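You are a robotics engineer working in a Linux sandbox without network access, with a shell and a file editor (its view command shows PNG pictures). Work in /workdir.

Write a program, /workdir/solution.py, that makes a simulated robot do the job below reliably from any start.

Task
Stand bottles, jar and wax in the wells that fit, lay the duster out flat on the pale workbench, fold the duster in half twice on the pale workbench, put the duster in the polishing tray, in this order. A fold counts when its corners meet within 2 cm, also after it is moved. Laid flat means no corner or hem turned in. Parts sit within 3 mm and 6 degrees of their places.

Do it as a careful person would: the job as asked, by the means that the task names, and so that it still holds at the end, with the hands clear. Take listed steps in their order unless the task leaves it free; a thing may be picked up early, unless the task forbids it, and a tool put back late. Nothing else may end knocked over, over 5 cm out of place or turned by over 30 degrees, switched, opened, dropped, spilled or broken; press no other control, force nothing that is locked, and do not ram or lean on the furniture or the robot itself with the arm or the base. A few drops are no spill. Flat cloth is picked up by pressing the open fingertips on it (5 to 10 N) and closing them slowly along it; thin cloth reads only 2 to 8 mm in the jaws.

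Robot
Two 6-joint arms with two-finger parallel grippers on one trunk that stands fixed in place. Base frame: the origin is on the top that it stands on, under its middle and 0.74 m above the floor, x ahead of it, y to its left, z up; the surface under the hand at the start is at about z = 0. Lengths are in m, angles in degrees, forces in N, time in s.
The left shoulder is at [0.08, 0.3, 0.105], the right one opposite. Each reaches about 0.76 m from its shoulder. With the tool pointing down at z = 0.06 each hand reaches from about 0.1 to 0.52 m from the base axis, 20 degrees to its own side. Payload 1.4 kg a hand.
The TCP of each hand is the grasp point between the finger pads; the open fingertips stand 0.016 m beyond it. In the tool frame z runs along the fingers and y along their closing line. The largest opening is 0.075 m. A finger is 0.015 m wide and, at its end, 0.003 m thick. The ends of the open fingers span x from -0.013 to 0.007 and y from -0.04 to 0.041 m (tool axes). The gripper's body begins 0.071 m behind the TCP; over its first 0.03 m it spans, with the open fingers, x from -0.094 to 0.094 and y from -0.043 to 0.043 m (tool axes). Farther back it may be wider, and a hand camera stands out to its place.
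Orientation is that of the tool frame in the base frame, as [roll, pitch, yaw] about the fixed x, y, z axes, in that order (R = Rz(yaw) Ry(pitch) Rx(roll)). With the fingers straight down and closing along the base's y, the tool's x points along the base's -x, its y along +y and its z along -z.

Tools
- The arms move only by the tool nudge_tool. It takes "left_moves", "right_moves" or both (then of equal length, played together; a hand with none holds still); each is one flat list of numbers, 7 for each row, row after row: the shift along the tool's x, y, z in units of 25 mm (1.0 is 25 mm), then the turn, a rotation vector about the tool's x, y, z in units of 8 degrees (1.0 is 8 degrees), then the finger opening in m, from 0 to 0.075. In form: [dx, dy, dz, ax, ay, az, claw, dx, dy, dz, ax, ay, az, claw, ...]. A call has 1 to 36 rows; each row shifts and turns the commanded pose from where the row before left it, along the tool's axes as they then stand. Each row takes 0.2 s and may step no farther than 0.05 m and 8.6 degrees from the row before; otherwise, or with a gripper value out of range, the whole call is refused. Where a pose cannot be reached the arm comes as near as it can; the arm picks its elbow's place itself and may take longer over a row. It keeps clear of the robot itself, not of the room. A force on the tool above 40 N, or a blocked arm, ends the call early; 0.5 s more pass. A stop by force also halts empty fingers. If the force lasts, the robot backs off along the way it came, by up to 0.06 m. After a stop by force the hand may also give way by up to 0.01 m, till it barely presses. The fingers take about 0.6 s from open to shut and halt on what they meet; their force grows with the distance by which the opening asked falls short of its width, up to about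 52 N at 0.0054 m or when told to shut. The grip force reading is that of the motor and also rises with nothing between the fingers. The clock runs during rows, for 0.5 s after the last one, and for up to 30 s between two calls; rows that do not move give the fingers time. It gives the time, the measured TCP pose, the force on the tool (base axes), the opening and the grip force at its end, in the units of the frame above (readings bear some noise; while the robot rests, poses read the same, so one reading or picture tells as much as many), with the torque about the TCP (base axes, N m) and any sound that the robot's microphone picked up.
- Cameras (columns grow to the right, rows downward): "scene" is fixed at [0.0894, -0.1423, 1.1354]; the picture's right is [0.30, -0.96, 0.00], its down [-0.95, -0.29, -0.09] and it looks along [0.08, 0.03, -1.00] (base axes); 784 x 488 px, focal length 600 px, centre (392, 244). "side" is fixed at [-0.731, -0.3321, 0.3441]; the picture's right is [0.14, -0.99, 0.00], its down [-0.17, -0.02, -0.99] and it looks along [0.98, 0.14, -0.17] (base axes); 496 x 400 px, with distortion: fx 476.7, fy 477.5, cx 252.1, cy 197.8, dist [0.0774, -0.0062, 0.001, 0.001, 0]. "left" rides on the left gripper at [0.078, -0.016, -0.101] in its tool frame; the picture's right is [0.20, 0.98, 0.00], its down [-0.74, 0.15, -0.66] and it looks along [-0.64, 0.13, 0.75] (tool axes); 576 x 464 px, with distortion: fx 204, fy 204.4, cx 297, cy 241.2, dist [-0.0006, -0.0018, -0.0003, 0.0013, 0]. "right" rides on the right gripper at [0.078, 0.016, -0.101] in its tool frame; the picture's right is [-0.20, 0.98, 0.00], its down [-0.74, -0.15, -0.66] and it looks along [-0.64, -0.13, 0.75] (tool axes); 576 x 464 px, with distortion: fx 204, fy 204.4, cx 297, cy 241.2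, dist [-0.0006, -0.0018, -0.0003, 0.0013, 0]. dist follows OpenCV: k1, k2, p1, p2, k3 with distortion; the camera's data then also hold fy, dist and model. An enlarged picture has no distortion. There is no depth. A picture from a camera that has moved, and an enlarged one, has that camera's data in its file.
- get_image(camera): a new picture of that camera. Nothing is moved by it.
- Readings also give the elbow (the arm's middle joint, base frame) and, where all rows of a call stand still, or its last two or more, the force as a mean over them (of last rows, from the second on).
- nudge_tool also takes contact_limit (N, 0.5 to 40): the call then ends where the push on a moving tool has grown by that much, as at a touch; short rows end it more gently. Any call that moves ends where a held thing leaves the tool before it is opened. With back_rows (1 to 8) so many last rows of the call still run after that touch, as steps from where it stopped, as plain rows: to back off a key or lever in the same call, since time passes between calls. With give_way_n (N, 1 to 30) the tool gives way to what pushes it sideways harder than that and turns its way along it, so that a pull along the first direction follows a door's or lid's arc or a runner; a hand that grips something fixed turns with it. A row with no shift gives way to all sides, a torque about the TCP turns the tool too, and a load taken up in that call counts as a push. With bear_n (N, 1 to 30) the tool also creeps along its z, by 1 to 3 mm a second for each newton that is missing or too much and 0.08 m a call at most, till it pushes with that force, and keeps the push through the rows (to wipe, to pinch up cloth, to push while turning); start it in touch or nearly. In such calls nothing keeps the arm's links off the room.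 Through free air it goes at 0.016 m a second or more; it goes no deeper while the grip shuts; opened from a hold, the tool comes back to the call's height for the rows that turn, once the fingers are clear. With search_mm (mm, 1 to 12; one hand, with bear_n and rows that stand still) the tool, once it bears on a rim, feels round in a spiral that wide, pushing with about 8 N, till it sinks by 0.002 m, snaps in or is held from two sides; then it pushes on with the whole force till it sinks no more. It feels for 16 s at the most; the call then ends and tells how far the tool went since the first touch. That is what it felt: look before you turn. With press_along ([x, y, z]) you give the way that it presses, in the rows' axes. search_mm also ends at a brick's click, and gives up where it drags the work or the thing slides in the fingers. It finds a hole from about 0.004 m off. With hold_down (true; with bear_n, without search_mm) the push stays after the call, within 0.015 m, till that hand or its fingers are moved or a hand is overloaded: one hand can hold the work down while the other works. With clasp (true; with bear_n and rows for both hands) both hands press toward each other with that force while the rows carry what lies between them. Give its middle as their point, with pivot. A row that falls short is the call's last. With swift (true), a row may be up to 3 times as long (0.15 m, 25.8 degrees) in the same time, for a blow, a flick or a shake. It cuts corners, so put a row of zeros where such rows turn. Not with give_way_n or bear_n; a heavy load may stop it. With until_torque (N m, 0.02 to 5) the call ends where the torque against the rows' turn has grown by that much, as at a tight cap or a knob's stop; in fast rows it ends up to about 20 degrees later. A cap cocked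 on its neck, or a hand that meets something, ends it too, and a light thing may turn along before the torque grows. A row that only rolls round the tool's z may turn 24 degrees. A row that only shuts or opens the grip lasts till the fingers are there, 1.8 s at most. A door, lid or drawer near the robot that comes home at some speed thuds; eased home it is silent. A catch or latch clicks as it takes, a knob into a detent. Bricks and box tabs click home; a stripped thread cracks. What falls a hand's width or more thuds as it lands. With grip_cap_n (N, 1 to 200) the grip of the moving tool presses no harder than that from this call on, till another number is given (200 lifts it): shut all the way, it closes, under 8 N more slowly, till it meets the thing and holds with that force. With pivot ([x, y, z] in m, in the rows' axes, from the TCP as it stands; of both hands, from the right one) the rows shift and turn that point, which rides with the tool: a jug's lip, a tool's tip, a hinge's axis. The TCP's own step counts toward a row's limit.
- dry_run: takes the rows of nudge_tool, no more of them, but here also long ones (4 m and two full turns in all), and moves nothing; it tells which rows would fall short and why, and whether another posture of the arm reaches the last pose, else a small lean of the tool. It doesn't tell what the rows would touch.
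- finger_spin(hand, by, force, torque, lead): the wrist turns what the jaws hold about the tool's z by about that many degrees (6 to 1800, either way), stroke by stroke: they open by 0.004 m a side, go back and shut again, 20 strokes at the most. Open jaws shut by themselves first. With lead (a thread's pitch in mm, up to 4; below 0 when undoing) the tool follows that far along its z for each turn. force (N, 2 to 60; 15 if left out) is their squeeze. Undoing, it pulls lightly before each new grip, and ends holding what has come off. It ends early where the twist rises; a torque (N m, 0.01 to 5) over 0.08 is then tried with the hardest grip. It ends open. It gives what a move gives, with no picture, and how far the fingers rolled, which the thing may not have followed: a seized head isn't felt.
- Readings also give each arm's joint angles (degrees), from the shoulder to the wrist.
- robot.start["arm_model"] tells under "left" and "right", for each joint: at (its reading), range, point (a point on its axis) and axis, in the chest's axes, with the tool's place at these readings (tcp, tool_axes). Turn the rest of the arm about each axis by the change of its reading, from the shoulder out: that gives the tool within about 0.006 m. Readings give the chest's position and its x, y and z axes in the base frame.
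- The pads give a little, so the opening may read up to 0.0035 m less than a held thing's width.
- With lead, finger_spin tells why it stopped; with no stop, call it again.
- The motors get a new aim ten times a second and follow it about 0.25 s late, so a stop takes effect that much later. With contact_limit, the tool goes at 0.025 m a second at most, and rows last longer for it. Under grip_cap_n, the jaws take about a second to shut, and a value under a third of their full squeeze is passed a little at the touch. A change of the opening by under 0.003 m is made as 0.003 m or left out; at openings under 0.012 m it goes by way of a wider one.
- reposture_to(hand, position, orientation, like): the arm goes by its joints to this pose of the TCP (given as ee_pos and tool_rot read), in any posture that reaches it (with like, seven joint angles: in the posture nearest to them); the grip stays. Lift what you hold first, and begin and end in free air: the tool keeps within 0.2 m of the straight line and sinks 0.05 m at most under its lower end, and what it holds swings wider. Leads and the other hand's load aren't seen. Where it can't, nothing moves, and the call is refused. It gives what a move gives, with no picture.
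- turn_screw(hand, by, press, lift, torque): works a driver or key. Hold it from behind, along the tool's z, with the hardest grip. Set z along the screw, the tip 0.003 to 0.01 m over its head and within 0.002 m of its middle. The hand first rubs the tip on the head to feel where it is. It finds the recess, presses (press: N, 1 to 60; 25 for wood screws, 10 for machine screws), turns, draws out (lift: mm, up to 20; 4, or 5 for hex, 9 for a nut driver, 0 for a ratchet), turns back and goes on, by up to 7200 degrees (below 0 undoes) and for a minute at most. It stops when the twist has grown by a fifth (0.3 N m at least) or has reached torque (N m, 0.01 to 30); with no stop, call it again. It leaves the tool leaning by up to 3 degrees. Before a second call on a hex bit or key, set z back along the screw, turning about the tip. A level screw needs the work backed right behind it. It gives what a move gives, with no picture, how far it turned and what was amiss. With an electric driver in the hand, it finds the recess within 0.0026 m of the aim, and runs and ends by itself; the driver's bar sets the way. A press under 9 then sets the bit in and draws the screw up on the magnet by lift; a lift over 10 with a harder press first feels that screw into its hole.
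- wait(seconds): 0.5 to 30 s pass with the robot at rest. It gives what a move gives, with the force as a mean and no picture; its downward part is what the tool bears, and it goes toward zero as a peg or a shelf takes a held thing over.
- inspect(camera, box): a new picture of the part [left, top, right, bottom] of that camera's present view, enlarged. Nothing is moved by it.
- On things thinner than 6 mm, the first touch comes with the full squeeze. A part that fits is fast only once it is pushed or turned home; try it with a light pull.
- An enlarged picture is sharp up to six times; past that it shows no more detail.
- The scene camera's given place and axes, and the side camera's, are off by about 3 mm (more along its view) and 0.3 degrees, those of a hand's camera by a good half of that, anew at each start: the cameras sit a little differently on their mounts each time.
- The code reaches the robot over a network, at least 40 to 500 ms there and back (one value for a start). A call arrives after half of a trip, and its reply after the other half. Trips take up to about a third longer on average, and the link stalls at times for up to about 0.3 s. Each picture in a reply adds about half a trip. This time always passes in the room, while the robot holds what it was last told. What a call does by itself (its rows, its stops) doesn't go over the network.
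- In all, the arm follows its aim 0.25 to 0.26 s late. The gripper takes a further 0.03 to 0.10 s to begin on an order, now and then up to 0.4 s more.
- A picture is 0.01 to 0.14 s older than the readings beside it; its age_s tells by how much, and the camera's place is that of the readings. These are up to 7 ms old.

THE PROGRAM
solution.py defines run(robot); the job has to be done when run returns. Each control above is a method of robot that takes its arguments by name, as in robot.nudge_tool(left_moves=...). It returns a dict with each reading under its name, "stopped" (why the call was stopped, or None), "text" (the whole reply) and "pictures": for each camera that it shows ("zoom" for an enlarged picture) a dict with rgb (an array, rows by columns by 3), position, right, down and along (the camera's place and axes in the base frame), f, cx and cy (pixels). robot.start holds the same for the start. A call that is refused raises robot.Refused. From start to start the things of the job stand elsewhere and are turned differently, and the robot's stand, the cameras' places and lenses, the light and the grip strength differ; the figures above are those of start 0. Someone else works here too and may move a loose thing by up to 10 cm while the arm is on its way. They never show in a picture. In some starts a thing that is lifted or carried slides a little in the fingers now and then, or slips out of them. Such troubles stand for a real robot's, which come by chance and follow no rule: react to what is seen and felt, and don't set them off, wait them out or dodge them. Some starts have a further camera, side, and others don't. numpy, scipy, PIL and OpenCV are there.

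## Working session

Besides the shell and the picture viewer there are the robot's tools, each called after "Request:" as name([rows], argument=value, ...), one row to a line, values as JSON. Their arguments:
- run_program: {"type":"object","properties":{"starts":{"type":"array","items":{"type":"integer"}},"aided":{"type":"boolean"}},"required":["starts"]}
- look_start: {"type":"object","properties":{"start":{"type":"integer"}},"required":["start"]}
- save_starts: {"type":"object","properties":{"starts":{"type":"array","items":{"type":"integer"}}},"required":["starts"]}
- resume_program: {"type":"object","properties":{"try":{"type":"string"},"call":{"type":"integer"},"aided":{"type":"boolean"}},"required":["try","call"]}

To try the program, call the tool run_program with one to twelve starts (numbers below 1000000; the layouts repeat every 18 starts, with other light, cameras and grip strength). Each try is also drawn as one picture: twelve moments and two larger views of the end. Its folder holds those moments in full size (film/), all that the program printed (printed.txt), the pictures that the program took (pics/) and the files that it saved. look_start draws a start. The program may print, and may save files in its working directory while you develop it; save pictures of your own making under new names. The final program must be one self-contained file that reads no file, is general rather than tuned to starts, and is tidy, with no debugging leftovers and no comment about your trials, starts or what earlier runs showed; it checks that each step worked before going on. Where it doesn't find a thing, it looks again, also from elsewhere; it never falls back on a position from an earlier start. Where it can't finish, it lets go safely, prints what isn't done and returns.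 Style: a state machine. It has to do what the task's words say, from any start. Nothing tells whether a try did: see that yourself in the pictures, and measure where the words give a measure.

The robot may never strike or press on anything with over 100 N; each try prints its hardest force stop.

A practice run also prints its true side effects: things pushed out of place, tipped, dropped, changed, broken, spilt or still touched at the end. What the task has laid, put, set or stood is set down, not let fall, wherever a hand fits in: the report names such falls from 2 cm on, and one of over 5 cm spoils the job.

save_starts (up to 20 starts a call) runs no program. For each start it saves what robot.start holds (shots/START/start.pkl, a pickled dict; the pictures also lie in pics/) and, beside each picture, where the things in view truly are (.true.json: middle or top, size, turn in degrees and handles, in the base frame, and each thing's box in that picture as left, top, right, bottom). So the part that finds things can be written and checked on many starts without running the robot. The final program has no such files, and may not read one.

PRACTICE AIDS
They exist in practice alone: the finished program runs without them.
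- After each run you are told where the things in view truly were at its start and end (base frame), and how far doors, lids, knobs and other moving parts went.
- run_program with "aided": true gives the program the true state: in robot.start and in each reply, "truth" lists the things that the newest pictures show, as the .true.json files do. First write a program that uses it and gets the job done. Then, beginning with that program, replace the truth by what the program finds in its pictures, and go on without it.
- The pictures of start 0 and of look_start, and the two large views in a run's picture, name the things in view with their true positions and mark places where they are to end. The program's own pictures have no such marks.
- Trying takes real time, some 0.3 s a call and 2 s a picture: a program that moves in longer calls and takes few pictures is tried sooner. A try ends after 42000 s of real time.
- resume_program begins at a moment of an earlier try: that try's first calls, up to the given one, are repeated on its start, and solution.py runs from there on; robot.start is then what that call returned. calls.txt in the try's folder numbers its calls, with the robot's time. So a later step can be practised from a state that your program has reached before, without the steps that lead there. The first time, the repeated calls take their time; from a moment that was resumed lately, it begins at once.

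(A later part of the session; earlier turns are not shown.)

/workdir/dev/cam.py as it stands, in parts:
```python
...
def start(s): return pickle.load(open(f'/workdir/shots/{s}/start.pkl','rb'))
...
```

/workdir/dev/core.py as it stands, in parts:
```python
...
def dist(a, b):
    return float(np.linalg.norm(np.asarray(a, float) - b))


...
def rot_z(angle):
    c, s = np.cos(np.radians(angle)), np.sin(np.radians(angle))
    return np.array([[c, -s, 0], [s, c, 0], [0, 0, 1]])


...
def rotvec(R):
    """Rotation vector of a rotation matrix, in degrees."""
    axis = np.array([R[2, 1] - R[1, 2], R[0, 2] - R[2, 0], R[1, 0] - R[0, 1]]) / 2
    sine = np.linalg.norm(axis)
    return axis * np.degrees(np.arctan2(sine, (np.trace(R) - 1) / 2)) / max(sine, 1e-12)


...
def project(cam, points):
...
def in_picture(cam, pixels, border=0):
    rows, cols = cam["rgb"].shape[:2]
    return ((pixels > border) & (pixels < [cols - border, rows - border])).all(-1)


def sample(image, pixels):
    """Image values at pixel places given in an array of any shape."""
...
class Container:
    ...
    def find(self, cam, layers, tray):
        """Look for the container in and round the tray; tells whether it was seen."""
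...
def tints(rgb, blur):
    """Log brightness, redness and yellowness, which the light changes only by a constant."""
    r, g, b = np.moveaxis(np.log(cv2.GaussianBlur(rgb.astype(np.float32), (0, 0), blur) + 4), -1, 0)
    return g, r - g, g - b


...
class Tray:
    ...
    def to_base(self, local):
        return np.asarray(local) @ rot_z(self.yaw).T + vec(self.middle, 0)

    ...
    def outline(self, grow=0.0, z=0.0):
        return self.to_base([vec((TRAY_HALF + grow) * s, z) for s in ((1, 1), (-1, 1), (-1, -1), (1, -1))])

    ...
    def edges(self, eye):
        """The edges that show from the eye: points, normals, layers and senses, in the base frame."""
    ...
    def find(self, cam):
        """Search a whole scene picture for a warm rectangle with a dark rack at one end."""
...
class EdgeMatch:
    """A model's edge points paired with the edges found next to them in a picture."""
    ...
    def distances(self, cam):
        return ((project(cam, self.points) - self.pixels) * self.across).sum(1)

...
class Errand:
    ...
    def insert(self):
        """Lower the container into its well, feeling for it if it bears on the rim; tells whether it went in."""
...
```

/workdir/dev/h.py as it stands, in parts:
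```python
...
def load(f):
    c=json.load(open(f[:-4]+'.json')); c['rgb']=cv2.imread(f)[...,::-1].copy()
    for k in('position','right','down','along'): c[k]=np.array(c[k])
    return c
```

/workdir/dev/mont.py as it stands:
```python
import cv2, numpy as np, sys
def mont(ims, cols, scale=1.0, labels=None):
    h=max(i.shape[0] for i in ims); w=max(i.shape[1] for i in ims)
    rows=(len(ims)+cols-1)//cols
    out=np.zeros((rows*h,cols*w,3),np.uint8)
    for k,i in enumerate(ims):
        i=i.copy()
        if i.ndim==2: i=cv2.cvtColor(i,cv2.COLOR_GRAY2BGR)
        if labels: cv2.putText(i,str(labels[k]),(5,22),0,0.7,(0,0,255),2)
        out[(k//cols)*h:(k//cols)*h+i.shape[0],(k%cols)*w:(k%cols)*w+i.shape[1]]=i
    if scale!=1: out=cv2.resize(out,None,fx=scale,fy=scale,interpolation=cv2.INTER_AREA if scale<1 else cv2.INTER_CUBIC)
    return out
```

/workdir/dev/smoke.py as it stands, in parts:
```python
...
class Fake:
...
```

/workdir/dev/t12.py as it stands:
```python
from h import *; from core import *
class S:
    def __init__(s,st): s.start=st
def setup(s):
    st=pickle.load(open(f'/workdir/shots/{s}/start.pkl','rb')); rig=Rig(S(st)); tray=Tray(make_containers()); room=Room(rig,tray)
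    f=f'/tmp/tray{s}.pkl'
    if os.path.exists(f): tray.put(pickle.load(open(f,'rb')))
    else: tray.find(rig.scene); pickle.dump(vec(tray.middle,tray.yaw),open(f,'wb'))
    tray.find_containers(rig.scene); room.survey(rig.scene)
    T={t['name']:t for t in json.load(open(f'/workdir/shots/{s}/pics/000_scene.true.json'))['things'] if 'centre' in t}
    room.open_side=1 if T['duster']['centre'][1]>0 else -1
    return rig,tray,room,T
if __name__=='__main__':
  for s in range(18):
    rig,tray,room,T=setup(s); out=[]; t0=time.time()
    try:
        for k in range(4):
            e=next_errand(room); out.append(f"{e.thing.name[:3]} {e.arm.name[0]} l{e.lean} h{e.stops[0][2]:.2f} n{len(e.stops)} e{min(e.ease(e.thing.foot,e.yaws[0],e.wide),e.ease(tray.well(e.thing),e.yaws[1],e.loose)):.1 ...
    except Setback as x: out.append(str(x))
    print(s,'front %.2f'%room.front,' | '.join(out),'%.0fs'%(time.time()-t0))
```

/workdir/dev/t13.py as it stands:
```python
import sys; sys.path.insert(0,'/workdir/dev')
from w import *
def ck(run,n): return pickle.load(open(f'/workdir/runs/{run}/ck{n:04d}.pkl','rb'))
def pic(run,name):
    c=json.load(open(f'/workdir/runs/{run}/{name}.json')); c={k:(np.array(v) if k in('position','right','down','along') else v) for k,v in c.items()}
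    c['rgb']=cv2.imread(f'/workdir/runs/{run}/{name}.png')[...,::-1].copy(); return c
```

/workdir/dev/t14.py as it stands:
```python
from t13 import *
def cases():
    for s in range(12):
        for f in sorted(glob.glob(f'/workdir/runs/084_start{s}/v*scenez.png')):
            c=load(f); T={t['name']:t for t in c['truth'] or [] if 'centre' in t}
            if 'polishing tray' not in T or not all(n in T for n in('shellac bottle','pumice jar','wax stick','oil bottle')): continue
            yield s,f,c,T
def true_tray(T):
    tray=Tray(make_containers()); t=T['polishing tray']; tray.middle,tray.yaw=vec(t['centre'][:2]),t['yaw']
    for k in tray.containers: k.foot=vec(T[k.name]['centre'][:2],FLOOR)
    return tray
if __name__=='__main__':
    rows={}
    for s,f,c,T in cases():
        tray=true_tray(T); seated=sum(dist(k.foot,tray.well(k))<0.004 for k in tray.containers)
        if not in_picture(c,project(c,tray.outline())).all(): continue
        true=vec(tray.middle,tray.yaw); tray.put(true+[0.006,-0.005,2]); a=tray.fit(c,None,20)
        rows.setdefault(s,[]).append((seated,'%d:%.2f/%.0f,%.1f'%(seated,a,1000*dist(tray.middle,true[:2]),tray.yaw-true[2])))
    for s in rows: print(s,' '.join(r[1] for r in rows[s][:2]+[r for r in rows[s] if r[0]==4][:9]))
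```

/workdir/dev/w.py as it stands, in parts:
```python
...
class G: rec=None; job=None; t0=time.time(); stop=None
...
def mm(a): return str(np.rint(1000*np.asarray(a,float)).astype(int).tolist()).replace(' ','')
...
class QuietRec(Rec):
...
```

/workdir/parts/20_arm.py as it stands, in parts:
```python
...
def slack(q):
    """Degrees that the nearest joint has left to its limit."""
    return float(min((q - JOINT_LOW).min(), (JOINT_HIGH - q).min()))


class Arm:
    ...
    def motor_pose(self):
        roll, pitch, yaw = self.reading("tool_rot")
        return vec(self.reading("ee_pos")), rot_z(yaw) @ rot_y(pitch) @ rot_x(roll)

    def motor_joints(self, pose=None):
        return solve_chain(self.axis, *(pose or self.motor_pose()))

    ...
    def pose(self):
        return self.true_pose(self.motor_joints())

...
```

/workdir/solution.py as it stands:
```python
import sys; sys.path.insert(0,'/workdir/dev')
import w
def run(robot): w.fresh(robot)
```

```bash
cd /workdir && cat > /tmp/a.py <<'E'
from t14 import *
def meas(tray,cam):
    pixel=cam['f']/dist(cam['position'],vec(tray.middle,0))/1000
    E=tray.edges(cam['position']); loc=abs(E[1]@rot_z(tray.yaw))[:,0]>0.7; out=[]
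    for within in (1.0,2.0):
      sh=[]
      for g in (loc,~loc):
        m=EdgeMatch(cam,[a[g] for a in E],max(2*within*pixel,2))
        sh.append(((abs(m.distances(cam))<max(1,within*pixel))*(m.weight>0.15)).sum()/m.total)
      out.append(min(sh))
    light=tints(cam['rgb'],1)[0]
    rack=tray.to_base([vec(x,y,RACK_TOP) for x in np.linspace(-.1,.1,21) for y in (0.087,0.147)])
    other=tray.to_base([vec(x,-y,FLOOR) for x in np.linspace(-.1,.1,21) for y in (0.087,0.13)])
    out.append(np.median(sample(light,project(cam,other)))-np.median(sample(light,project(cam,rack))))
    return out
good=[];bad=[];flip=[]
for k,(s,f,c,T) in enumerate(cases()):
    tray=true_tray(T)
    if not in_picture(c,project(c,tray.outline())).all() or k%2: continue
    true=vec(tray.middle,tray.yaw)
    for d in ([0,0,0],[0.03,0,0],[0,0.035,0],[0.02,0.02,10],[0,0,180]):
        tray.put(true+vec(rot_z(true[2])[:2,:2]@d[:2],d[2])); a=tray.fit(c,None,20)
        w=dist(tray.middle,true[:2])>0.013 or abs(tray.yaw-true[2])>1.5
        (flip if d[2]==180 else bad if w else good).append([a]+meas(tray,c))
for n,v in (('good',good),('bad',bad),('flip',flip)): print(n,len(v)); print(np.percentile(v,[0,5,50,95,100],axis=0).round(2).T)
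E
dev/py /tmp/a.py
```

```text
good 187
[[0.31 0.4  0.65 0.81 0.88]
 [0.1  0.26 0.62 0.81 0.88]
 [0.14 0.32 0.82 0.91 0.97]
 [0.21 0.25 0.55 0.87 0.9 ]]
bad 213
[[ 0.    0.18  0.35  0.5   0.62]
 [ 0.03  0.07  0.15  0.3   0.37]
 [ 0.05  0.09  0.2   0.39  0.46]
 [-0.12 -0.06  0.39  0.79  0.87]]
flip 100
[[ 0.29  0.3   0.51  0.65  0.67]
 [ 0.2   0.22  0.48  0.57  0.65]
 [ 0.23  0.31  0.57  0.68  0.73]
 [-0.63 -0.61 -0.34  0.01  0.04]]
```

```bash
cd /workdir && cat > dev/sl.py <<'E'
import sys,re
# compact spread log: share after each step and what was done
run=sys.argv[1]
for s in sys.argv[2].split(','):
    out=[]
    for l in open(f'/workdir/runs/{run}_start{s}/log.txt'):
        n=l.split(' ')[0]
        if ' see ' in l: out.append('\n  %s sh%s'%(n,re.search(r'share (\S+)',l)[1])+(' '+re.search(r'(\[\S+\] stray \d+ whole \d)',l)[1] if float(re.search(r'share (\S+)',l)[1])>0.85 else ''))
        elif ' take ' in l: out.append(' '.join(a+b for a,b in re.findall(r"\('(\w)', '\S+', -?\d+, -?\d+, '(\S+)'\)",l)))
        elif 'inward' in l or 'outward' in l: out.append(re.sub(r'span |turn |ward','',l.strip().split(' ',1)[1].strip()).replace('False','F').replace('True','T'))
        elif 'XX' in l: out.append('XX '+re.search(r'\((.*)\)',l)[1][1:28])
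        elif ' ! ' in l and 'reach' in l: out.append('!'+re.search(r'row \d+: ([^)]{0,22})',l)[1] if re.search(r'row \d+: ',l) else '!')
    t=' '.join(out); t=t[t.find('\n'):]
    L=t.split('\n'); L=[x.strip() for x in L if x.strip()]
    print(s,'|'.join(x[:110] for x in L))
E
python3 dev/sl.py 084 1,2,3,5,6,7,9,10,11
```

```text
1 185 sh0.25 lc3:57|203 sh0.19 lc2:68|222 sh0.28 lc3:33 rc0:85  XX out of reach'|240 sh0.20 lc3:35 rc1:40 in F 0.122 -28  XX Setback('out of reach') < run < carry < lay_in < step < spread_dus|261 sh0.20 lc3:49 rc2:39 in F 0.152 17|283 sh0.38 lc3:16 rc0:31  XX a pose on the way is out of XX a pose on the way is out of XX a pose on the way i
2 227 sh0.21 lc2:89|244 sh0.20 lc0:146 rc0:91 !joint 4 at its end (1  XX out of reach'|262 sh0.20 lc0:59 rc2:15 in F 0.177 -34|286 sh0.32 lc1:22|303 sh0.23 lc1:82 rc2:31 in F 0.256 -9|329 sh0.45 lc0:35 rc3:30 in F 0.302 13|352 sh0.76 lc2:31 rc3:28 !joint 4 at its end (1  XX out of reach'|369 sh0.25 lc1:25 rc0:49 in F 0.236 2|393 sh0.57 lc2:56 rc3:37 in F 0.249 40|416 sh0.64 lc2:36 rc1:61 !joint 4 at its end (1  XX out of reach'|433 sh0.29 lc3:49 rc1:89 in F 0.230 0|456 sh0.30 lc3:54 rc1:93 in F 0.239 3|480 sh0.36 lc2:44 rc0:33 in F 0.402 1|507 sh0.41 lc2:40 rc3:38  XX out of reach'|526 sh0.33 lc1:56 rc3:28 in T 0.271 4
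3 163 sh0.15 lc3:44|180 sh0.24 lc3:45 rc0:38 in T 0.270 -16|207 sh0.28 lc3:31 rc0:37 in T 0.294 -1|232 sh0.28 lc3:30 rc0:35 in T 0.312 -16|257 sh0.52 lc3:33 rc0:40 in T 0.330 7|283 sh0.94 [352,347,340,339] stray 7 whole 1 lc2:38 rc1:38 out 0.344 5|304 sh0.67 lc3:32 rc0:36 in T 0.337 -3|329 sh0.97 [352,351,349,349] stray 7 whole 1
5 218 sh0.14 lc3:38|240 sh0.25 lc1:89  XX a pose on the way is out of XX a pose on the way is out of XX a pose on the way is out o
6 243 sh0.17 lc1:63|262 sh0.19 lc1:39 rc3:50 !the arm would meet the XX out of reach' !the arm would meet the !the arm would meet |286 sh0.23 lc3:29 rc2:43 XX the arms would meet'|304 sh0.22 lc1:52|321 sh0.19 lc1:46|338 sh0.19 lc1:49|353 sh0.18 lc1:46|369 sh0.21 lc1:45 rc0:51  XX out of reach'|392 sh0.18 lc1:49|408 sh0.18 lc1:77|423 sh0.26 lc0:4 rc2:24  XX out of reach'|442 sh0.26 lc3:72 rc2:47 in T 0.336 3|470 sh0.38 lc0:37 rc1:35 in F 0.311 4|493 sh0.82 lc3:33 rc2:34 out 0.328 2|514 sh0.58 lc0:39 rc1:38 in T 0.332 0
7 154 sh0.16 lc1:52|171 sh0.17 lc1:21|189 sh0.18 lc1:37|205 sh0.21 lc1:51|222 sh0.24 lc3:57 rc2:31  XX out of reach'|239 sh0.23 lc0:42 rc2:30 in F 0.175 -30|261 sh0.35 lc3:3 rc2:34 in F 0.208 1|283 sh0.34 lc3:16 rc2:45 in F 0.210 3|306 sh0.30 lc3:6 rc2:40 in F 0.207 4|327 sh0.60 lc0:43 rc3:7  XX out of reach'|347 sh0.28 lc0:45 rc3:14 in T 0.305 -5|374 sh0.80 lc0:47 rc1:42|375 sh0.80 lc0:47 rc1:42|376 sh0.80 lc0:47 rc1:42|377 sh0.80 lc0:47 rc1:42
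9 162 sh0.23 lc1:90|177 sh0.24 lc3:28|192 sh0.31 lc2:97 rc1:32 in F 0.242 -6|215 sh0.39 lc3:42 rc0:34 in F 0.215 3|238 sh0.77 lc0:3 rc1:36 in F 0.255 86  XX Setback('out of reach') < run < carry < lay_in < step < spread_duste|261 sh0.48 lc3:25 rc2:16 in F 0.285 3|285 sh0.75 lc0:31 rc1:34 out 0.323 -6|306 sh0.53 lc3:41 rc2:41 in T 0.303 -2|332 sh0.89 [321,352,334,337] stray 17 whole 1 lc0:30 rc1:34 out 0.323 5|353 sh0.52 lc3:41 rc2:44 in T 0.309 -2|379 sh0.90 [342,343,356,310] stray 16 whole 1 lc1:34 rc2:42 !joint 4 at its end (1  XX out of reach'|395 sh0.33 lc0:32 rc3:56 in F 0.292 -1|419 sh0.51 lc0:130 rc3:36 in T 0.328 6|444 sh0.58 lc1:34 rc2:33 in F 0.338 12|467 sh0.87 [314,346,310,353] stray 7 whole 1 lc0:31 rc1:26 in T 0.285 -91
10 204 sh0.20 lc0:69|221 sh0.36 lc1:39 rc2:35 in F 0.118 49|243 sh0.61 lc0:90 rc3:77 in T 0.300 -76  XX Setback('out of reach') < run < carry < lay_in < step < spread_dus|266 sh0.63 lc1:34 rc2:35 in F 0.339 -8|288 sh0.88 [313,351,319,351] stray 10 whole 1 lc0:37 rc3:31 out 0.310 -1|310 sh0.63 lc1:40 rc2:39  XX a pose on the way is out of XX a pose on the way is out of XX a pose on the way i
11 162 sh0.19 lc1:27|180 sh0.16 lc2:79|196 sh0.19 lc1:94|212 sh0.26 lc2:152 rc2:77 !joint 4 at its end (1  XX out of reach'|229 sh0.24 lc0:22 rc3:13 in F 0.170 3|252 sh0.56 lc1:32 rc2:39 in F 0.290 -9|274 sh0.75 lc1:36 rc0:31 !joint 4 at its end (1  XX out of reach'|291 sh0.33 lc3:12 rc0:71 in F 0.151 -81|315 sh0.50 lc2:38 rc1:42 !joint 4 at its end (1  XX out of reach'|333 sh0.27 lc3:30 rc0:32|352 sh0.29 lc2:26 rc1:35 in F 0.219 -1|375 sh0.53 lc2:8 rc3:31  XX out of reach'|393 sh0.25 lc2:24 rc0:21|412 sh0.26 lc2:24 rc0:20 in F 0.390 -2|437 sh0.36 lc1:34 rc0:39 in F 0.302 -36
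```

```bash
cd /workdir && grep -h "out of reach, appr" runs/084_start*/log.txt | sed -E 's/hand out of reach, approached as far as the arm can//; s/\(1 is at the shoulder\)//' | cut -c1-170 | head -24; grep -A6 "^374 take" runs/084_start7/log.txt | cut -c1-200; cat > dev/rp.py <<'E'
"""offline replay of one state from a checkpoint, with a fake robot"""
from t13 import *
from smoke import Fake
def resume(run,n,pics=None):
    job,name,n,tr=ck(run,n); st=dict(job.rig.reply); st['pictures']={'scene':job.rig.scene}
    f=Fake(st); fs=sorted(x for x in glob.glob(f'/workdir/runs/{run}/v*scenez.png') if int(x.split('/v')[-1][:4])>n)
    if fs: f.pic=load(fs[0])
    G.rec=job.rig.robot=QuietRec(f,n,save=False); G.rec.truth=tr; G.job=job
    for a in job.rig.arms: f.pose[a.name]=a.aim
    os.makedirs('/tmp/off',exist_ok=True); os.chdir('/tmp/off')
    return job,name,f
E
cat > /tmp/a.py <<'E'
from rp import *
P=Rig.play
def play(s,arms,paths,*a,**k):
    print(G.rec.n+1,[(arm.name[0],len(p),int(np.argmin([slack(q) for q in p]))+1,np.round(min(p,key=slack)).astype(int).tolist()) for arm,p in zip(arms,paths)]) if min(slack(q) for p in paths for q in p)<8 and len(paths[0])>8 else 0
    return P(s,arms,paths,*a,**k)
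Rig.play=play
for run,n in (('084_start2',242),('084_start2',349),('084_start11',272)):
    n=max(int(x[-8:-4]) for x in glob.glob(f'/workdir/runs/{run}/ck*') if int(x[-8:-4])<=n+2); print(run,n)
    job,name,f=resume(run,n)
    try: getattr(job,name)()
    except Setback as e: print(e)
E
dev/py /tmp/a.py
```

```text
234    ! right : row 27 (row 27: the arm can't take that pose from this posture; short by 0.016 m and 1.0 degrees)
255    ! left : row 4 (row 4: the arm can't take that pose from this posture; short by 0.017 m and 1.0 degrees)
260    ! right : row 17 (row 17: the arm can't take that pose from this posture; short by 0.017 m and 2.0 degrees)
307    ! left : row 22 (row 22: the arm can't take that pose from this posture; short by 0.008 m and 2.0 degrees)
223    ! right : row 22 (row 22: joint 4 at its end ; short by 0.008 m and 0.0 degrees)
285    ! right : row 31 (row 31: joint 4 at its end ; short by 0.009 m and 1.0 degrees)
327    ! right : row 1 (row 1: joint 4 at its end ; short by 0.007 m and 2.0 degrees)
387    ! right : row 1 (row 1: the arm can't take that pose from this posture; short by 0.012 m and 2.0 degrees)
93    ! left : row 1 (row 1: the arm would meet the other arm; short by 0.029 m and 3.0 degrees)
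94    ! left : row 1 (row 1: the arm would meet the other arm; short by 0.044 m and 4.0 degrees)
95    ! left : row 1 (row 1: the arm would meet the other arm; short by 0.041 m and 4.0 degrees)
96    ! left : row 1 (row 1: the arm would meet the other arm; short by 0.043 m and 4.0 degrees)
97    ! left : row 1 (row 1: the arm would meet the other arm; short by 0.038 m and 3.0 degrees)
130    ! left : row 3 (row 3: the arm would meet the other arm; short by 0.005 m and 0.0 degrees)
256    ! right : row 24 (row 24: joint 4 at its end ; short by 0.023 m and 4.0 degrees)
363    ! left : row 31 (row 31: joint 4 at its end ; short by 0.012 m and 2.0 degrees)
427    ! right : row 28 (row 28: joint 4 at its end ; short by 0.017 m and 3.0 degrees)
520    ! right : row 1 (row 1: the arm can't take that pose from this posture; short by 0.008 m and 2.0 degrees)
155    ! right : row 1 (row 1: the arm can't take that pose from this posture; short by 0.0 m and 4.0 degrees)
238    ! left : row 11 (row 11: the arm can't take that pose from this posture; short by 0.009 m and 1.0 degrees)
238    ! right : row 14 (row 14: the arm can't take that pose from this posture; short by 0.012 m and 2.0 degrees)
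273    ! left : row 2 (row 2: the arm would meet the robot's body; short by 0.025 m and 0.0 degrees)
275    ! left : row 1 (row 1: the arm would meet the robot's body; short by 0.013 m and 0.0 degrees)
276    ! left : row 1 (row 1: the arm would meet the robot's body; short by 0.025 m and 7.0 degrees)
374 take [('l', '[169,152]', -5, 0, 'c0:47'), ('r', '[460,132]', 39, 35, 'c1:42')]
374   XX Setback('a pose on the way is out of reach') < play < play < travel < take < step < spread_duster
374 == spread_duster t=778 wall 2549 cpu 30
375 see [[142,191,1],[493,159,11],[467,-156,3],[212,-91,1]] 0.81 top 0.027 share 0.80 [265,314,350,355] stray 19 whole 1 [352, 475, 290, 316, 376, 263]
375 take [('l', '[169,152]', -5, 0, 'c0:47'), ('r', '[460,132]', 39, 35, 'c1:42')]
375   XX Setback('a pose on the way is out of reach') < play < play < travel < take < step < spread_duster
375 == spread_duster t=778 wall 2550 cpu 30
084_start2 242
247 [('r', 16, 16, [54, 59, 32, 62, -12, -16])]
248 [('l', 11, 1, [20, -27, 110, 66, 4, 6]), ('r', 11, 1, [54, 59, 33, 62, -12, -16])]
253 [('l', 26, 24, [-39, 11, 41, 77, -5, 53]), ('r', 26, 24, [38, 18, 35, 71, -1, -3])]
266 [('l', 10, 2, [-21, 1, 46, 78, -7, 72]), ('r', 10, 2, [24, 11, 32, 78, 2, -19])]
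267 [('l', 38, 16, [-13, 41, 31, 67, -3, 78]), ('r', 38, 28, [21, 41, 53, 78, -1, -21])]
084_start2 349
360 [('l', 34, 28, [-21, 2, 61, 79, 2, -22]), ('r', 34, 30, [38, 9, 50, 79, 3, -51])]
369 [('l', 30, 10, [-11, -27, 81, 79, 5, -13]), ('r', 30, 18, [27, 9, 66, 79, 2, -61])]
084_start11 271
276 [('r', 23, 23, [43, 60, 34, 56, -30, -38])]
282 [('l', 33, 21, [-35, -6, 85, 79, -1, 36]), ('r', 33, 22, [32, 16, 57, 79, -1, 22])]
290 [('l', 10, 2, [-20, 3, 44, 79, -7, 71]), ('r', 10, 2, [15, 9, 34, 76, -5, 18])]
291 [('l', 30, 6, [-31, -20, 72, 78, -11, 62]), ('r', 30, 8, [20, -19, 70, 79, -9, 24])]
```

```bash
cd /workdir && grep -h "^256 \|^363 " runs/084_start2/log.txt | cut -c1-330 | head -3; cat > /tmp/a.py <<'E'
from t13 import *
for s in (2,9):
  for f in sorted(glob.glob(f'/workdir/runs/084_start{s}/ck*'))[1::2]:
    job,name,n,tr=pickle.load(open(f,'rb')); o=[]
    for a in job.rig.arms:
        (p,R),(p0,R0)=a.motor_pose(),a.aim
        o.append('%s z%.2f %s %s dq%s'%(a.name[0],p[2],mm(p-p0),np.round(rotvec(R@R0.T),1).tolist(),np.round(a.motor_joints()-a.motor_joints(a.aim),0).astype(int).tolist()))
    print(s,n,name[:6],*o)
st=pickle.load(open('/workdir/shots/0/start.pkl','rb')); print([(j['at'],j['range']) for j in st['arm_model']['left']['joints']] if 'joints' in st['arm_model']['left'] else st['arm_model']['left']); print(list(job.rig.reply))
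E
dev/py /tmp/a.py | cut -c1-330
```

```text
256    ! right hand out of reach, approached as far as the arm can: row 24 (row 24: joint 4 at its end (1 is at the shoulder); short by 0.023 m and 4.0 degrees)
256   XX Setback('out of reach') < run < carry < hang < step < spread_duster
363    ! left hand out of reach, approached as far as the arm can: row 31 (row 31: joint 4 at its end (1 is at the shoulder); short by 0.012 m and 2.0 degrees)
2 4 calibr l z0.35 [0,-2,0] [-0.0, 0.4, 0.1] dq[-1, 0, -1, 1, -1, 0] r z0.31 [-1,2,-1] [0.2, 0.2, 0.1] dq[0, 0, 1, 0, 0, 0]
2 77 stand_ l z0.14 [0,0,0] [-0.3, -0.3, -0.0] dq[0, -1, 2, -1, 0, 0] r z0.35 [0,0,0] [-0.5, -0.2, 0.3] dq[0, 0, 0, 0, 0, -1]
2 113 stand_ l z0.12 [1,-1,-4] [-0.1, -0.2, -0.1] dq[0, 0, 1, -1, 0, 0] r z0.35 [0,0,0] [-0.5, -0.2, 0.3] dq[0, 0, 0, 0, 0, -1]
2 167 stand_ l z0.15 [-1,-1,0] [-0.3, -0.3, -0.1] dq[0, 0, 1, -1, 0, 0] r z0.35 [1,-1,1] [-0.5, -0.0, 0.1] dq[0, 0, -1, 0, 0, 0]
2 221 park_t l z0.30 [-27,14,-8] [-2.9, -2.1, 5.1] dq[0, -14, 22, -11, -2, -5] r z0.17 [3,-3,4] [-1.2, -0.0, 3.3] dq[-1, 0, -1, -1, -1, -5]
2 242 spread l z0.08 [0,-1,-2] [-0.2, 0.2, -0.2] dq[0, 0, 0, 0, 0, 0] r z0.36 [4,3,4] [-1.1, 0.4, 2.6] dq[0, 2, -3, 2, -1, -2]
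2 283 spread l z0.08 [-5,1,0] [1.3, 1.4, -0.2] dq[0, 1, -1, 2, 0, -1] r z0.07 [-9,-3,-2] [-1.0, 2.6, -0.1] dq[0, 1, 0, 2, -2, 1]
2 326 spread l z0.07 [1,-7,0] [-2.4, -0.2, 0.5] dq[0, 0, 0, -2, 2, 0] r z0.07 [4,-6,-1] [-2.4, -0.3, 0.2] dq[0, 1, -1, 1, 2, -1]
2 366 spread l z0.08 [1,-2,-2] [-0.5, 0.3, 0.0] dq[0, 0, 0, -1, 0, 0] r z0.09 [5,-1,-3] [-0.1, -0.8, 0.5] dq[0, 0, 0, -1, 1, -1]
2 413 spread l z0.07 [-5,-5,-1] [-1.0, 1.4, 0.5] dq[0, 0, 0, 0, 2, -1] r z0.08 [-8,0,3] [-0.5, 2.2, -0.5] dq[0, 0, -1, 2, -1, 1]
2 453 spread l z0.07 [2,-5,-5] [-0.9, -0.9, 0.6] dq[-1, 0, 1, -3, 0, -1] r z0.07 [7,-1,-6] [0.2, -1.7, 0.9] dq[0, 0, 2, -2, 1, -1]
2 504 spread l z0.07 [-6,0,-1] [-0.7, 2.5, 0.7] dq[1, 1, 0, 1, 2, 0] r z0.08 [-6,2,1] [-0.3, 2.2, -0.2] dq[0, 1, -1, 1, -1, 1]
9 4 calibr l z0.31 [0,-1,-1] [-0.1, 0.3, 0.3] dq[0, 0, 0, 0, 0, 0] r z0.31 [-1,0,-3] [0.1, 0.4, -0.2] dq[0, 0, 1, 0, 0, 0]
9 82 stand_ l z0.14 [1,-1,-3] [-0.4, 0.0, -0.1] dq[0, 0, 1, -1, 0, 0] r z0.22 [0,0,0] [0.0, -0.2, -0.4] dq[0, 0, 0, 0, 0, 0]
9 122 stand_ l z0.12 [1,0,-2] [-0.0, 0.0, 0.1] dq[0, 0, 0, 0, 0, 0] r z0.35 [1,1,1] [-0.3, -0.1, 0.1] dq[0, 0, 0, 0, 0, 0]
9 143 park_t l z0.21 [0,0,-1] [0.1, -0.1, 0.3] dq[0, 0, 0, 0, 0, 0] r z0.31 [1,0,-4] [0.2, 0.3, -0.1] dq[0, 0, 1, -1, 0, 0]
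9 175 spread l z0.08 [4,1,-6] [0.4, -0.5, 0.1] dq[0, 1, 1, -2, 0, 0] r z0.56 [-10,-2,-4] [-1.1, -1.4, 2.4] dq[-6, -6, 9, -5, -8, -1]
9 212 spread l z0.08 [-9,0,2] [0.1, 2.8, 0.4] dq[0, 0, -1, 2, 2, -1] r z0.07 [-6,-3,0] [-1.1, 2.2, -0.2] dq[0, 1, -1, 2, -1, 0]
9 258 spread l z0.09 [4,0,0] [-0.2, -0.4, -0.1] dq[0, 0, 0, 0, 0, 1] r z0.09 [3,4,-3] [0.4, 0.2, -0.5] dq[0, 1, -1, 0, 0, 0]
9 303 spread l z0.06 [-8,0,-12] [-0.4, 2.9, 0.5] dq[0, 1, 1, 1, 1, 0] r z0.07 [-6,0,-12] [0.5, 2.5, -0.5] dq[0, 1, 1, 0, -1, 0]
9 350 spread l z0.07 [-7,-2,-11] [-0.6, 2.5, 0.5] dq[0, 1, 1, 1, 1, -1] r z0.07 [-7,2,-9] [0.6, 2.7, -0.4] dq[0, 1, -1, 2, -2, 1]
9 392 spread l z0.08 [-1,0,-2] [-0.1, 0.3, -0.2] dq[0, 0, 0, 0, 0, 0] r z0.09 [4,-1,0] [0.2, -0.3, 0.0] dq[-1, 0, 0, 0, 0, -1]
9 441 spread l z0.06 [-6,4,-3] [0.6, 1.5, 0.4] dq[0, 0, 1, 1, 1, 0] r z0.06 [-5,-3,-4] [-0.4, 1.5, -0.4] dq[0, 0, 1, 0, -1, 0]
{'at': [0.24, 24.73, 0.0, 73.72, 81.3, 89.72, 0.52], 'range': [[-148.0, 173.0], [-88.0, 118.0], [0.0, 0.0], [2.0, 175.0], [-88.0, 88.0], [2.0, 178.0], [-118.0, 118.0]], 'point': [[0.06, 0.3, -0.0409], [0.08, 0.2999, 0.0], [0.08, 0.2999, 0.0], [0.1904, 0.2994, 0.2398], [0.4416, 0.2984, 0.2632], [0.4814, 0.2982, 0.1894], [0.4421, 
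['stopped', 'text', 'clock', 'left_ee_pos', 'left_tool_rot', 'left_contact_force', 'left_wrist_torque', 'left_width', 'left_grasp_force', 'left_joint angles', 'left_elbow', 'right_ee_pos', 'right_tool_rot', 'right_contact_force', 'right_wrist_torque', 'right_width', 'right_grasp_force', 'right_joint angles', 'right_elbow', "left
```

```bash
cd /workdir; python3 - <<'E'
import sys,glob,cv2
sys.path.insert(0,'dev')
from mont import *
fs=sorted(glob.glob('runs/084_start6/o*.png'))[1:]+sorted(glob.glob('runs/084_start9/o*.png'))[1:]
cv2.imwrite('view/m.png',mont([cv2.imread(f) for f in fs],7,0.56,[f[14:-4] for f in fs]))
E
```

```text
(no output)
```

View /workdir/view/m.png

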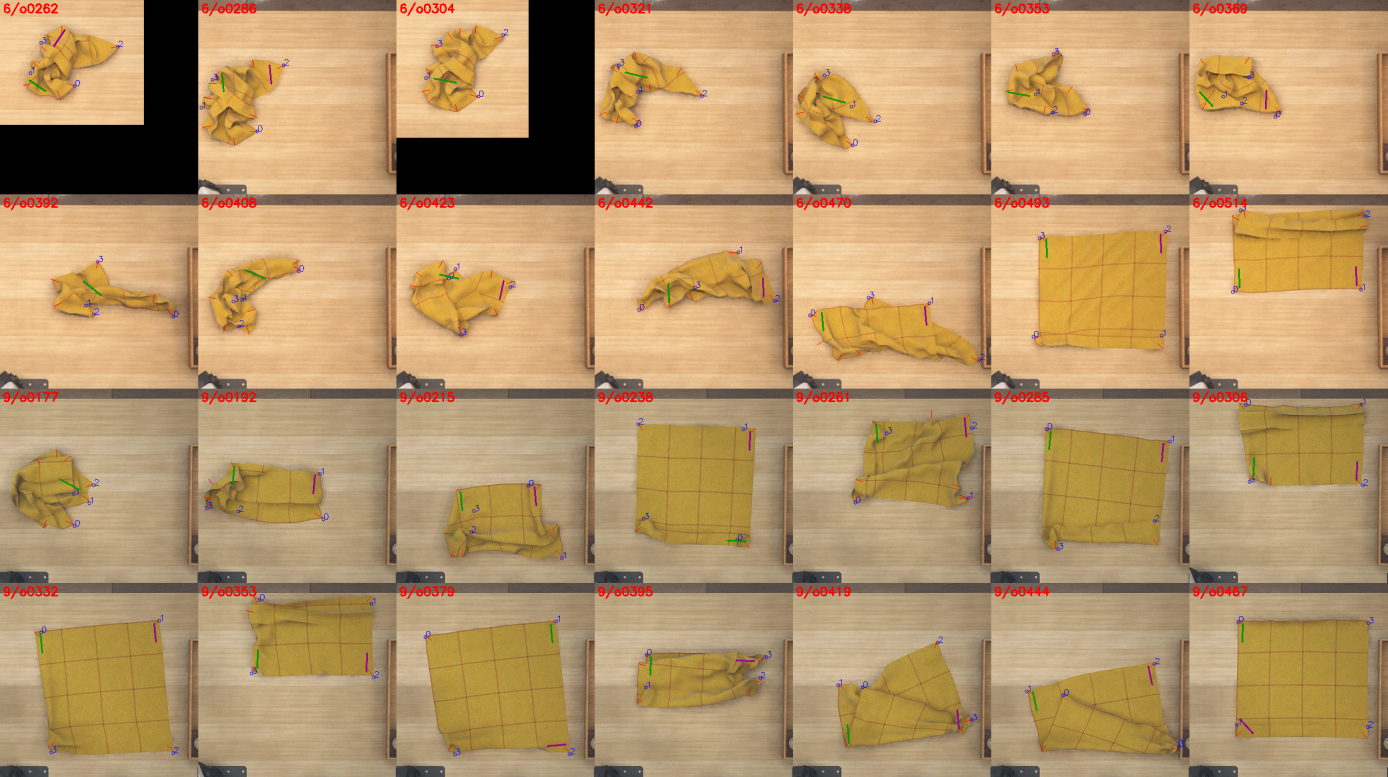

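```bash
cd /workdir && grep -h " see .*share 0\.\(8[5-9]\|9\)" runs/084_start*/log.txt | cut -c1-230; cat dev/sp.py | sed -n 1,109p; cat runs/083_start9/solution.py; cat runs/066_start9/solution.py
```

```text
288 see [[489,209,1],[205,212,4],[194,-118,35],[480,-144,1]] 0.9 top 0.035 share 0.88 [313,351,319,351] stray 10 whole 1 [284, 441, 353, 331, 449, 289]
283 see [[149,-165,2],[494,-114,7],[464,230,1],[125,187,1]] 0.96 top 0.011 share 0.94 [352,347,340,339] stray 7 whole 1 [348, 505, 352, 345, 476, 341]
329 see [[151,-156,1],[504,-139,3],[493,210,1],[144,200,1]] 0.99 top 0.006 share 0.97 [352,351,349,349] stray 7 whole 1 [353, 500, 356, 349, 494, 349]
332 see [[457,220,1],[488,-97,1],[134,-134,1],[136,193,1]] 0.91 top 0.023 share 0.89 [321,352,334,337] stray 17 whole 1 [318, 479, 322, 355, 456, 327]
379 see [[445,253,1],[486,-98,1],[131,-135,1],[130,173,1]] 0.93 top 0.019 share 0.90 [342,343,356,310] stray 16 whole 1 [353, 499, 325, 356, 447, 308]
467 see [[485,199,10],[209,203,2],[203,-148,8],[482,-149,1]] 0.89 top 0.016 share 0.87 [314,346,310,353] stray 7 whole 1 [276, 447, 348, 351, 445, 279]
"""spatula building blocks under trial"""
from f2 import *
class Wish:
    """A fingertip's place and the tool axes liked there; give: degrees per unit of cost about the vertical, the closing line and the tool's x."""
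    def __init__(s,arm,place,R,width=0.0,finger=0,give=(10,10,10)):
        s.arm,s.place,s.R,s.width,s.give=arm,vec(place),R,width,np.array(give,float)
        s.anchor=FINGERTIP+[0,finger*width/2,0]
    def pitched(s,angle):
        turn=s.R.T@vec(toward(s.arm.bearing(s.place)-90),0)*angle
        return vec(0,turn[1],turn[0])/s.give*(s.give>1)
    def pose(s,x):
        a,b,c=x*s.give; R=rot_z(a)@s.R@rot_y(b)@rot_x(c)
        return s.place-R@s.anchor,R
def grant(H,wishes,x0=None,say=False):
    def lacks(x):
        out,balls=[],[]
        for w,part in zip(wishes,x.reshape(-1,3)):
            q=w.arm.joints_for(*w.pose(part))
            out+=[np.maximum(5-np.minimum(q-JOINT_LOW,JOINT_HIGH-q),0),[max(0.007-H.room.clearance(w.arm,q,w.width,touching=True,others=False),0)*1000]]
            balls.append(w.arm.spheres(q,w.width))
        if len(balls)==2: out.append([max(0.032-ball_gap(*balls),0)*1000])
        return np.concatenate(out)
    for start in ([] if x0 is None else [x0])+[vec(*(w.pitched(a) for w in wishes)) for a in (0,20,40)]:
        x=least_squares(lambda x:vec(x-5,3*lacks(x-5)),start+5,max_nfev=60,xtol=1e-4,ftol=1e-3).x-5
        if lacks(x).max()<1: break
    if say: print('   grant',[np.rint(p*w.give).astype(int).tolist() for w,p in zip(wishes,x.reshape(-1,3))],'lack %.1f'%lacks(x).max(), lacks(x).argmax())
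    if lacks(x).max()>3: raise Setback('out of reach')
    return [w.pose(p) for w,p in zip(wishes,x.reshape(-1,3))],x
def granted(H,stations,say=False):
    out=[]
    for wishes in stations:
        poses,H.warm=grant(H,wishes,getattr(H,'warm',None),say); out.append(poses)
    return out
def spatula(psi,tilt,flip): return rot_z(psi)@rot_y(-tilt)@upright(90*flip)
def views(x,tag,at,r=0.13):
    rig=x.rig; pts=np.array([vec(at[:2]+[a*r,b*r],z) for a in(-1,1) for b in(-1,1) for z in(0,0.1)]); ims=[]
    if not hasattr(x,'side'): x.side=rig.picture('side')
    ims.append(rig.close_up('side',x.side,pts)['rgb']); ims.append(rig.close_up('scene',rig.scene,pts)['rgb'])
    ims+=[rig.picture(a.name)['rgb'][60:400,80:500] for a in x.A]
    cv2.imwrite(f'w{x.rec.n:04d}_{tag}.png',np.hstack([cv2.resize(i,(int(i.shape[1]*330/i.shape[0]),330)) for i in ims])[...,::-1])
    rig.picture('scene'); print(x.rec.n,tag,[np.rint(1000*a.tip()).astype(int).tolist() for a in x.A],[a.reading('width') for a in x.A],str(np.rint(1000*x.C).astype(int).tolist()).replace(' ',''))
def corner_grip(H,arm,corner,inward,depth=0.03,layers=2,force=8):
    rig=H.rig; along=toward(heading(inward)+90); w=depth+0.007
    for lean in sorted(range(-40,41,4),key=abs):
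        G=[Edge(arm,corner,inward,along,-0.007,wrap(heading(inward)+s),lean,depth) for s in(90,-90)]
        G=[g for g in G if all(slack(q)>4 and H.room.clearance(arm,q,k,touching=True,others=False)>0.004 for q,k in [(arm.joints_for(*g.pose(0.015)),w)]+g.postures()[1:])]
        if G: break
    else: raise Setback('no corner grip')
    g=G[0]; t=LAYER*layers; print('corner grip',g.yaw,g.lean)
    H.room.travel(arm,arm.joints_for(*grant(H,[Wish(arm,vec(g.spot,0.06),g.R,w)])[0][0]),w)
    pose=g.at(w,np.degrees(t/w),0.018); arm.follow([pose],step=0.02); arm.settle(*pose); arm.follow([g.at(w,np.degrees(t/w),0.009)],step=0.008)
    widths=np.array([w]*10+list(np.arange(w-0.004,0.0135,-0.004))+[0,0,0]); rolls=np.degrees(t/np.maximum(widths,0.018))[:,None]
    press(H,[g],widths,rolls,force); arm.hold(rows=2,grip_cap_n=40); arm.follow([g.at(0,0,0.015)],step=0.01,grip_cap_n=200)
    arm.holding=arm.reading('width')>0.001; print('  width',arm.reading('width'))
    return g
def peek(x,tag,at,r=0.06,C0=None):
    rig=x.rig; pts=np.array([vec(at[:2]+[a*r,b*r],z) for a in(-1,1) for b in(-1,1) for z in(0,0.04)])+(at[2]*UP if len(at)>2 else 0)
    if not hasattr(x,'side'): x.side=rig.picture('side')
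    i=rig.close_up('side',x.side,pts)['rgb']; cv2.imwrite(f'z{x.rec.n:04d}_{tag}.png',cv2.resize(i,(400,int(i.shape[0]*400/i.shape[1])))[...,::-1])
    print(x.rec.n,tag,[a.reading('width') for a in x.A],str(np.rint(1000*(x.C-(0 if C0 is None else C0))).astype(int).tolist()).replace(' ',''))
def gather(x,P,ends=(0.045,0.04),force=8,C0=None):
    H=x.H; rig=H.rig; arms=[p.arm for p in P]; w=P[0].width
    at=lambda z:[p.pose(z+0.008*np.sin(np.radians(abs(p.lean)))) for p in P]
    for p in P: H.room.travel(p.arm,p.postures()[0][0],w)
    rig.follow(arms,[at(0.016)],step=0.02); rig.settle(arms,at(0.016)); rig.follow(arms,[at(0.006)],step=0.008)
    for k,end in enumerate(ends):
        if k: rig.hold(arms,w,3)
        H.stroke(P,[w]*10+list(np.arange(w,end-0.001,-0.005))+[end],force)
        rig.follow(arms,[at(0.009)]*2,step=0.008); peek(x,'ruck',(P[0].spot+P[-1].spot)/2,0.1,C0)
    ws=list(np.arange(end-0.008,0.013,-0.008))+[0,0,0]
    rig.hold(arms,np.array(ws),len(ws)); rig.hold(arms,rows=2,grip_cap_n=40); rig.hold(arms,grip_cap_n=200); peek(x,'shut',(P[0].spot+P[-1].spot)/2,0.1,C0)
    for p in P: p.arm.holding=p.arm.reading('width')>0.001; p.arm.attitude=(p.yaw,p.lean)
def barw(x,mid,z,span,turn=0,tilt=0,lean=24,w=0.0,finger=0):
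    """tilt: fingertips swung toward the heading turn"""
    return [Wish(a,vec(mid+a.side*span/2*toward(90+turn),z),rot_z(turn)@rot_y(-tilt)@attitude(-90*a.side,lean),w,-finger*a.side,(4,10,8)) for a in x.A]
FIXED=(.01,.01,.01)
def step_aside(H,holder,wish,z,say=True):
    """the holding hand tilts away so that the other can have its wish"""
    place=vec(holder.tip()[:2],z); H.warm=None
    ws=[Wish(holder,place,attitude(holder.attitude[0],0),give=(4,10,10)),wish]
    poses=grant(H,ws,say=say)[0]; holder.follow([poses[0]],step=0.015); holder.settle(*poses[0]); return poses[0]
def approach(H,arm,spot,R,w):
    other=H.rig.other(arm); ws=[Wish(arm,vec(spot,0.065),R,w)]
    if other.holding: ws.append(Wish(other,other.aimed()[0]+other.aimed()[1]@FINGERTIP,other.aimed()[1],give=FIXED))
    H.room.travel(arm,arm.joints_for(*grant(H,ws,say=True)[0][0]),w)
def ruck(x,arm,spot,yaw,ends=(0.045,0.04),force=8,C0=None,up=0.012):
    H=x.H; w=0.075; other=H.rig.other(arm)
    p=next(p for lean in (0,3,-3,6,-6,9,-9,12,-12) for p in [Pinch(arm,spot,yaw,lean,w)] if slack(arm.joints_for(*p.pose(0.014)))>3); print('lean',p.lean)
    if other.holding: step_aside(H,other,Wish(arm,vec(spot,0.01),p.R,w,give=FIXED),0.03)
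    approach(H,arm,spot,p.R,w); arm.follow([p.pose(0.014)],step=0.02); arm.settle(*p.pose(0.014)); peek(x,'over',spot,0.1,C0); zoom(x,arm,'cam',(170,100,430,308)); arm.follow([p.pose(0.006)],step=0.008)
    for k,end in enumerate(ends):
        if k: arm.hold(w,3)
        H.stroke([p],[w]*10+list(np.arange(w,end-0.001,-0.005))+[end],force)
        arm.follow([p.pose(up)]*2,step=0.008); peek(x,'ruck',spot,0.1,C0)
    zoom(x,arm,'cam',(170,100,430,308))
    ws=list(np.arange(end-0.008,0.013,-0.008))+[0,0,0]
    arm.hold(np.array(ws),len(ws)); arm.hold(rows=2,grip_cap_n=40); arm.hold(grip_cap_n=200); peek(x,'shut',spot,0.1,C0)
    arm.holding=arm.reading('width')>0.001; arm.attitude=(yaw,p.lean)
    return p
def hem_grip(x,arm,edge,inward,yaw,depth,thick,force=6,C0=None):
    H=x.H; other=H.rig.other(arm); w=depth+0.007
    g=next(g for lean in (0,3,-3,6,-6,9,-9,12,-12) for g in [Edge(arm,edge,inward,toward(heading(inward)+90),-0.007,yaw,lean,depth)] if slack(arm.joints_for(*g.at(w,np.degrees(thick/w),0.022)))>3); print('lean',g.lean)
    pose=g.at(w,np.degrees(thick/w),0.022)
    if other.holding: step_aside(H,other,Wish(arm,vec(g.spot,0.005),pose[1],w,give=FIXED),0.02)
    approach(H,arm,g.spot,g.R,w); arm.follow([pose],step=0.02); arm.settle(*pose); zoom(x,arm,'cam',(170,100,430,308)); arm.follow([g.at(w,np.degrees(thick/w),0.011)],step=0.008)
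    widths=np.array([w]*10+list(np.arange(w-0.004,0.0135,-0.004))+[0,0,0]); rolls=np.degrees(thick/np.maximum(widths,0.02))[:,None]
    press(H,[g],widths,rolls,force); arm.hold(rows=2,grip_cap_n=40); arm.follow([g.at(0,0,0.015)],step=0.01,grip_cap_n=200); peek(x,'hem',g.spot,0.1,C0)
    arm.holding=arm.reading('width')>0.001; arm.attitude=(yaw,g.lean)
    return g
import sys; sys.path.insert(0,'/workdir/dev')
from sp import *
def run(robot):
    x=X(robot,'063_start9',968); H=x.H; rig=x.rig; x.show=0; x.look('0'); L,R=x.A; off=os.getcwd()=='/tmp/off'; C0=x.C
    C,E=sorted(strip_mid(x),key=lambda p:p[0]); v=unit(E-C); e=x.o.on_check_line(E-0.018*v,-v); c=x.o.on_check_line(C+0.022*v,v); yaw=heading(e-c)
    ruck(x,L,e,yaw,C0=C0); ruck(x,R,c+0.003*v,yaw,C0=C0); x.ck()
    span=dist(e,c)+0.003; mid=(e+c)/2
    def st(y,z,w=0.0,xm=mid[0]): return [Wish(a,vec(xm+a.side*span/2,y,z),upright(0),w,0,(4,10,12)) for a in x.A]
    H.warm=None
    rig.follow(x.A,granted(H,[st(mid[1],z) for z in(0.03,0.08,0.13,0.17)],True),step=0.02); rig.hold(x.A,rows=3); peek(x,'hang',vec(mid,0.07),0.12)
    rig.follow(x.A,granted(H,[st(y,z) for y,z in((0.1,0.17),(0.17,0.165),(0.24,0.16),(0.235,0.135),(0.14,0.09),(0.07,0.05),(0.035,0.025),(0.015,0.013))],True),step=0.025); peek(x,'laid',vec(0.33,0.06),0.12); x.ck()
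    rig.follow(x.A,granted(H,[st(0.015-w/2,0.02,w) for w in(0.013,0.024,0.03)],True),width=np.array([0.013,0.024,0.03]))
    for a in x.A: a.holding=False
    rig.follow(x.A,granted(H,[st(y,z,0.03) for y,z in((-0.03,0.022),(-0.055,0.028),(-0.06,0.07))],True),step=0.012)
    x.look('2'); print(x.gaps(),x.rec.truth['duster']['top_z']); peek(x,'packet',vec(0.32,0.06),0.12); x.ck(); C0=x.C
    box=cv2.boxPoints(cv2.minAreaRect(x.o.rim.astype(np.float32))); c,e=sorted(sorted(box,key=lambda p:p[1])[:2],key=lambda p:p[0])
    if off: c,e=vec(.237,-.03),vec(.412,-.03)
    v=unit(e-c); u=toward(heading(v)+90)
    def edge(p):
        if off: return p
        t=np.arange(-0.02,0.03,0.001); return p+t[x.o.grid.read(x.o.mask,p+t[:,None]*u).argmax()]*u
    G=[hem_grip(x,a,edge(p),u,heading(v),0.03,0.002,C0=C0) for a,p in((L,e-0.02*v),(R,c+0.022*v))]; x.ck()
    span=dist(G[0].end,G[1].end)+0.002; mid=(G[0].end+G[1].end)/2; H.warm=None
    rig.follow(x.A,granted(H,[st(mid[1]+dy,z,0,mid[0]) for dy,z in((0.003,0.03),(0.01,0.06),(-0.04,0.06),(-0.08,0.06))],True),step=0.015); peek(x,'drag',vec(0.32,-0.03,0.02),0.12,C0)
    rig.follow(x.A,granted(H,[st(mid[1]+dy,z,0,mid[0]) for dy,z in((-0.1,0.03),(-0.108,0.012))]),step=0.015)
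    rig.follow(x.A,granted(H,[st(mid[1]-0.108-w/2,0.02,w,mid[0]) for w in(0.013,0.024,0.03)]),width=np.array([0.013,0.024,0.03]))
    for a in x.A: a.holding=False
    rig.follow(x.A,granted(H,[st(mid[1]+dy,z,0.03,mid[0]) for dy,z in((-0.13,0.03),(-0.13,0.07))],True),step=0.012)
    x.look('3'); print(x.gaps(),x.rec.truth['duster']['top_z']); peek(x,'packet',vec(0.32,-0.04),0.12)
import sys; sys.path.insert(0,'/workdir/dev')
from ex import *
def fold_pick(x,ends,inset=0.015,w=0.05):
    d=unit(ends[0]-ends[1]); sp=[x.o.on_check_line(e+k*inset*d,k*d) for e,k in zip(ends,(-1,1))]
    turn=wrap(heading(sp[0]-sp[1])-90); print('ends',*ends,*sp,turn)
    P=x.H.together(*[list(x.H.pinches(a,p,turn-a.side*90,w)) for a,p in zip(x.A,sp)])
    return Pair(P,turn,0.03)
def run(robot):
    x=X(robot,'062_start9',943); H=x.H; x.show=0; x.look('0')
    q=x.quad(); pair=fold_pick(x,[(q[0]+q[1])/2,(q[2]+q[3])/2]); P=pair.pinches
    if not x.both(pair): x.look('fail'); return
    mid=(P[0].spot+P[1].spot)/2; span=pair.span+0.008
    H.carry(x.A,[bar(mid,0.19,span,(-90,90),pair.turn)],0.02); x.say('hang'); x.ck()
    end=vec(0.26,0.0)
    H.carry(x.A,[bar(end+d*toward(45),z,span,(-90,90),45) for d,z in((0.29,0.19),(0.3,0.16),(0.12,0.07),(0.05,0.025),(0,0.008))],0.03)
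    H.let_go(x.A,0.02); x.look('fold1'); print(x.gaps(),x.rec.truth['duster']['top_z']); x.ck()
    q=[t.place for t in x.o.corners()]; k=int(dist(q[0],q[1])<dist(q[1],q[2]))
    m=sorted([(q[k]+q[k+1])/2,(q[k+2]+q[(k+3)%4])/2],key=lambda p:-p[1])
    pair=fold_pick(x,m); P=pair.pinches
    if not x.both(pair): x.look('fail'); return
    x.ck()
    mid=(P[0].spot+P[1].spot)/2; span=pair.span+0.004; leans=[p.lean for p in P]
    H.carry(x.A,[bar(mid,0.19,span,(-90,90),pair.turn,leans)],0.02); x.say('hang'); x.ck()
    H.carry(x.A,[bar(vec(a,0.12),z,span,(-90,90),0,(25,25)) for a,z in((0.59,0.19),(0.60,0.1),(0.5,0.05),(0.33,0.03),(0.25,0.008))],0.03)
    H.let_go(x.A,0.02); x.look('fold2'); print(x.gaps(),x.rec.truth['duster']['top_z']); x.ck()
```

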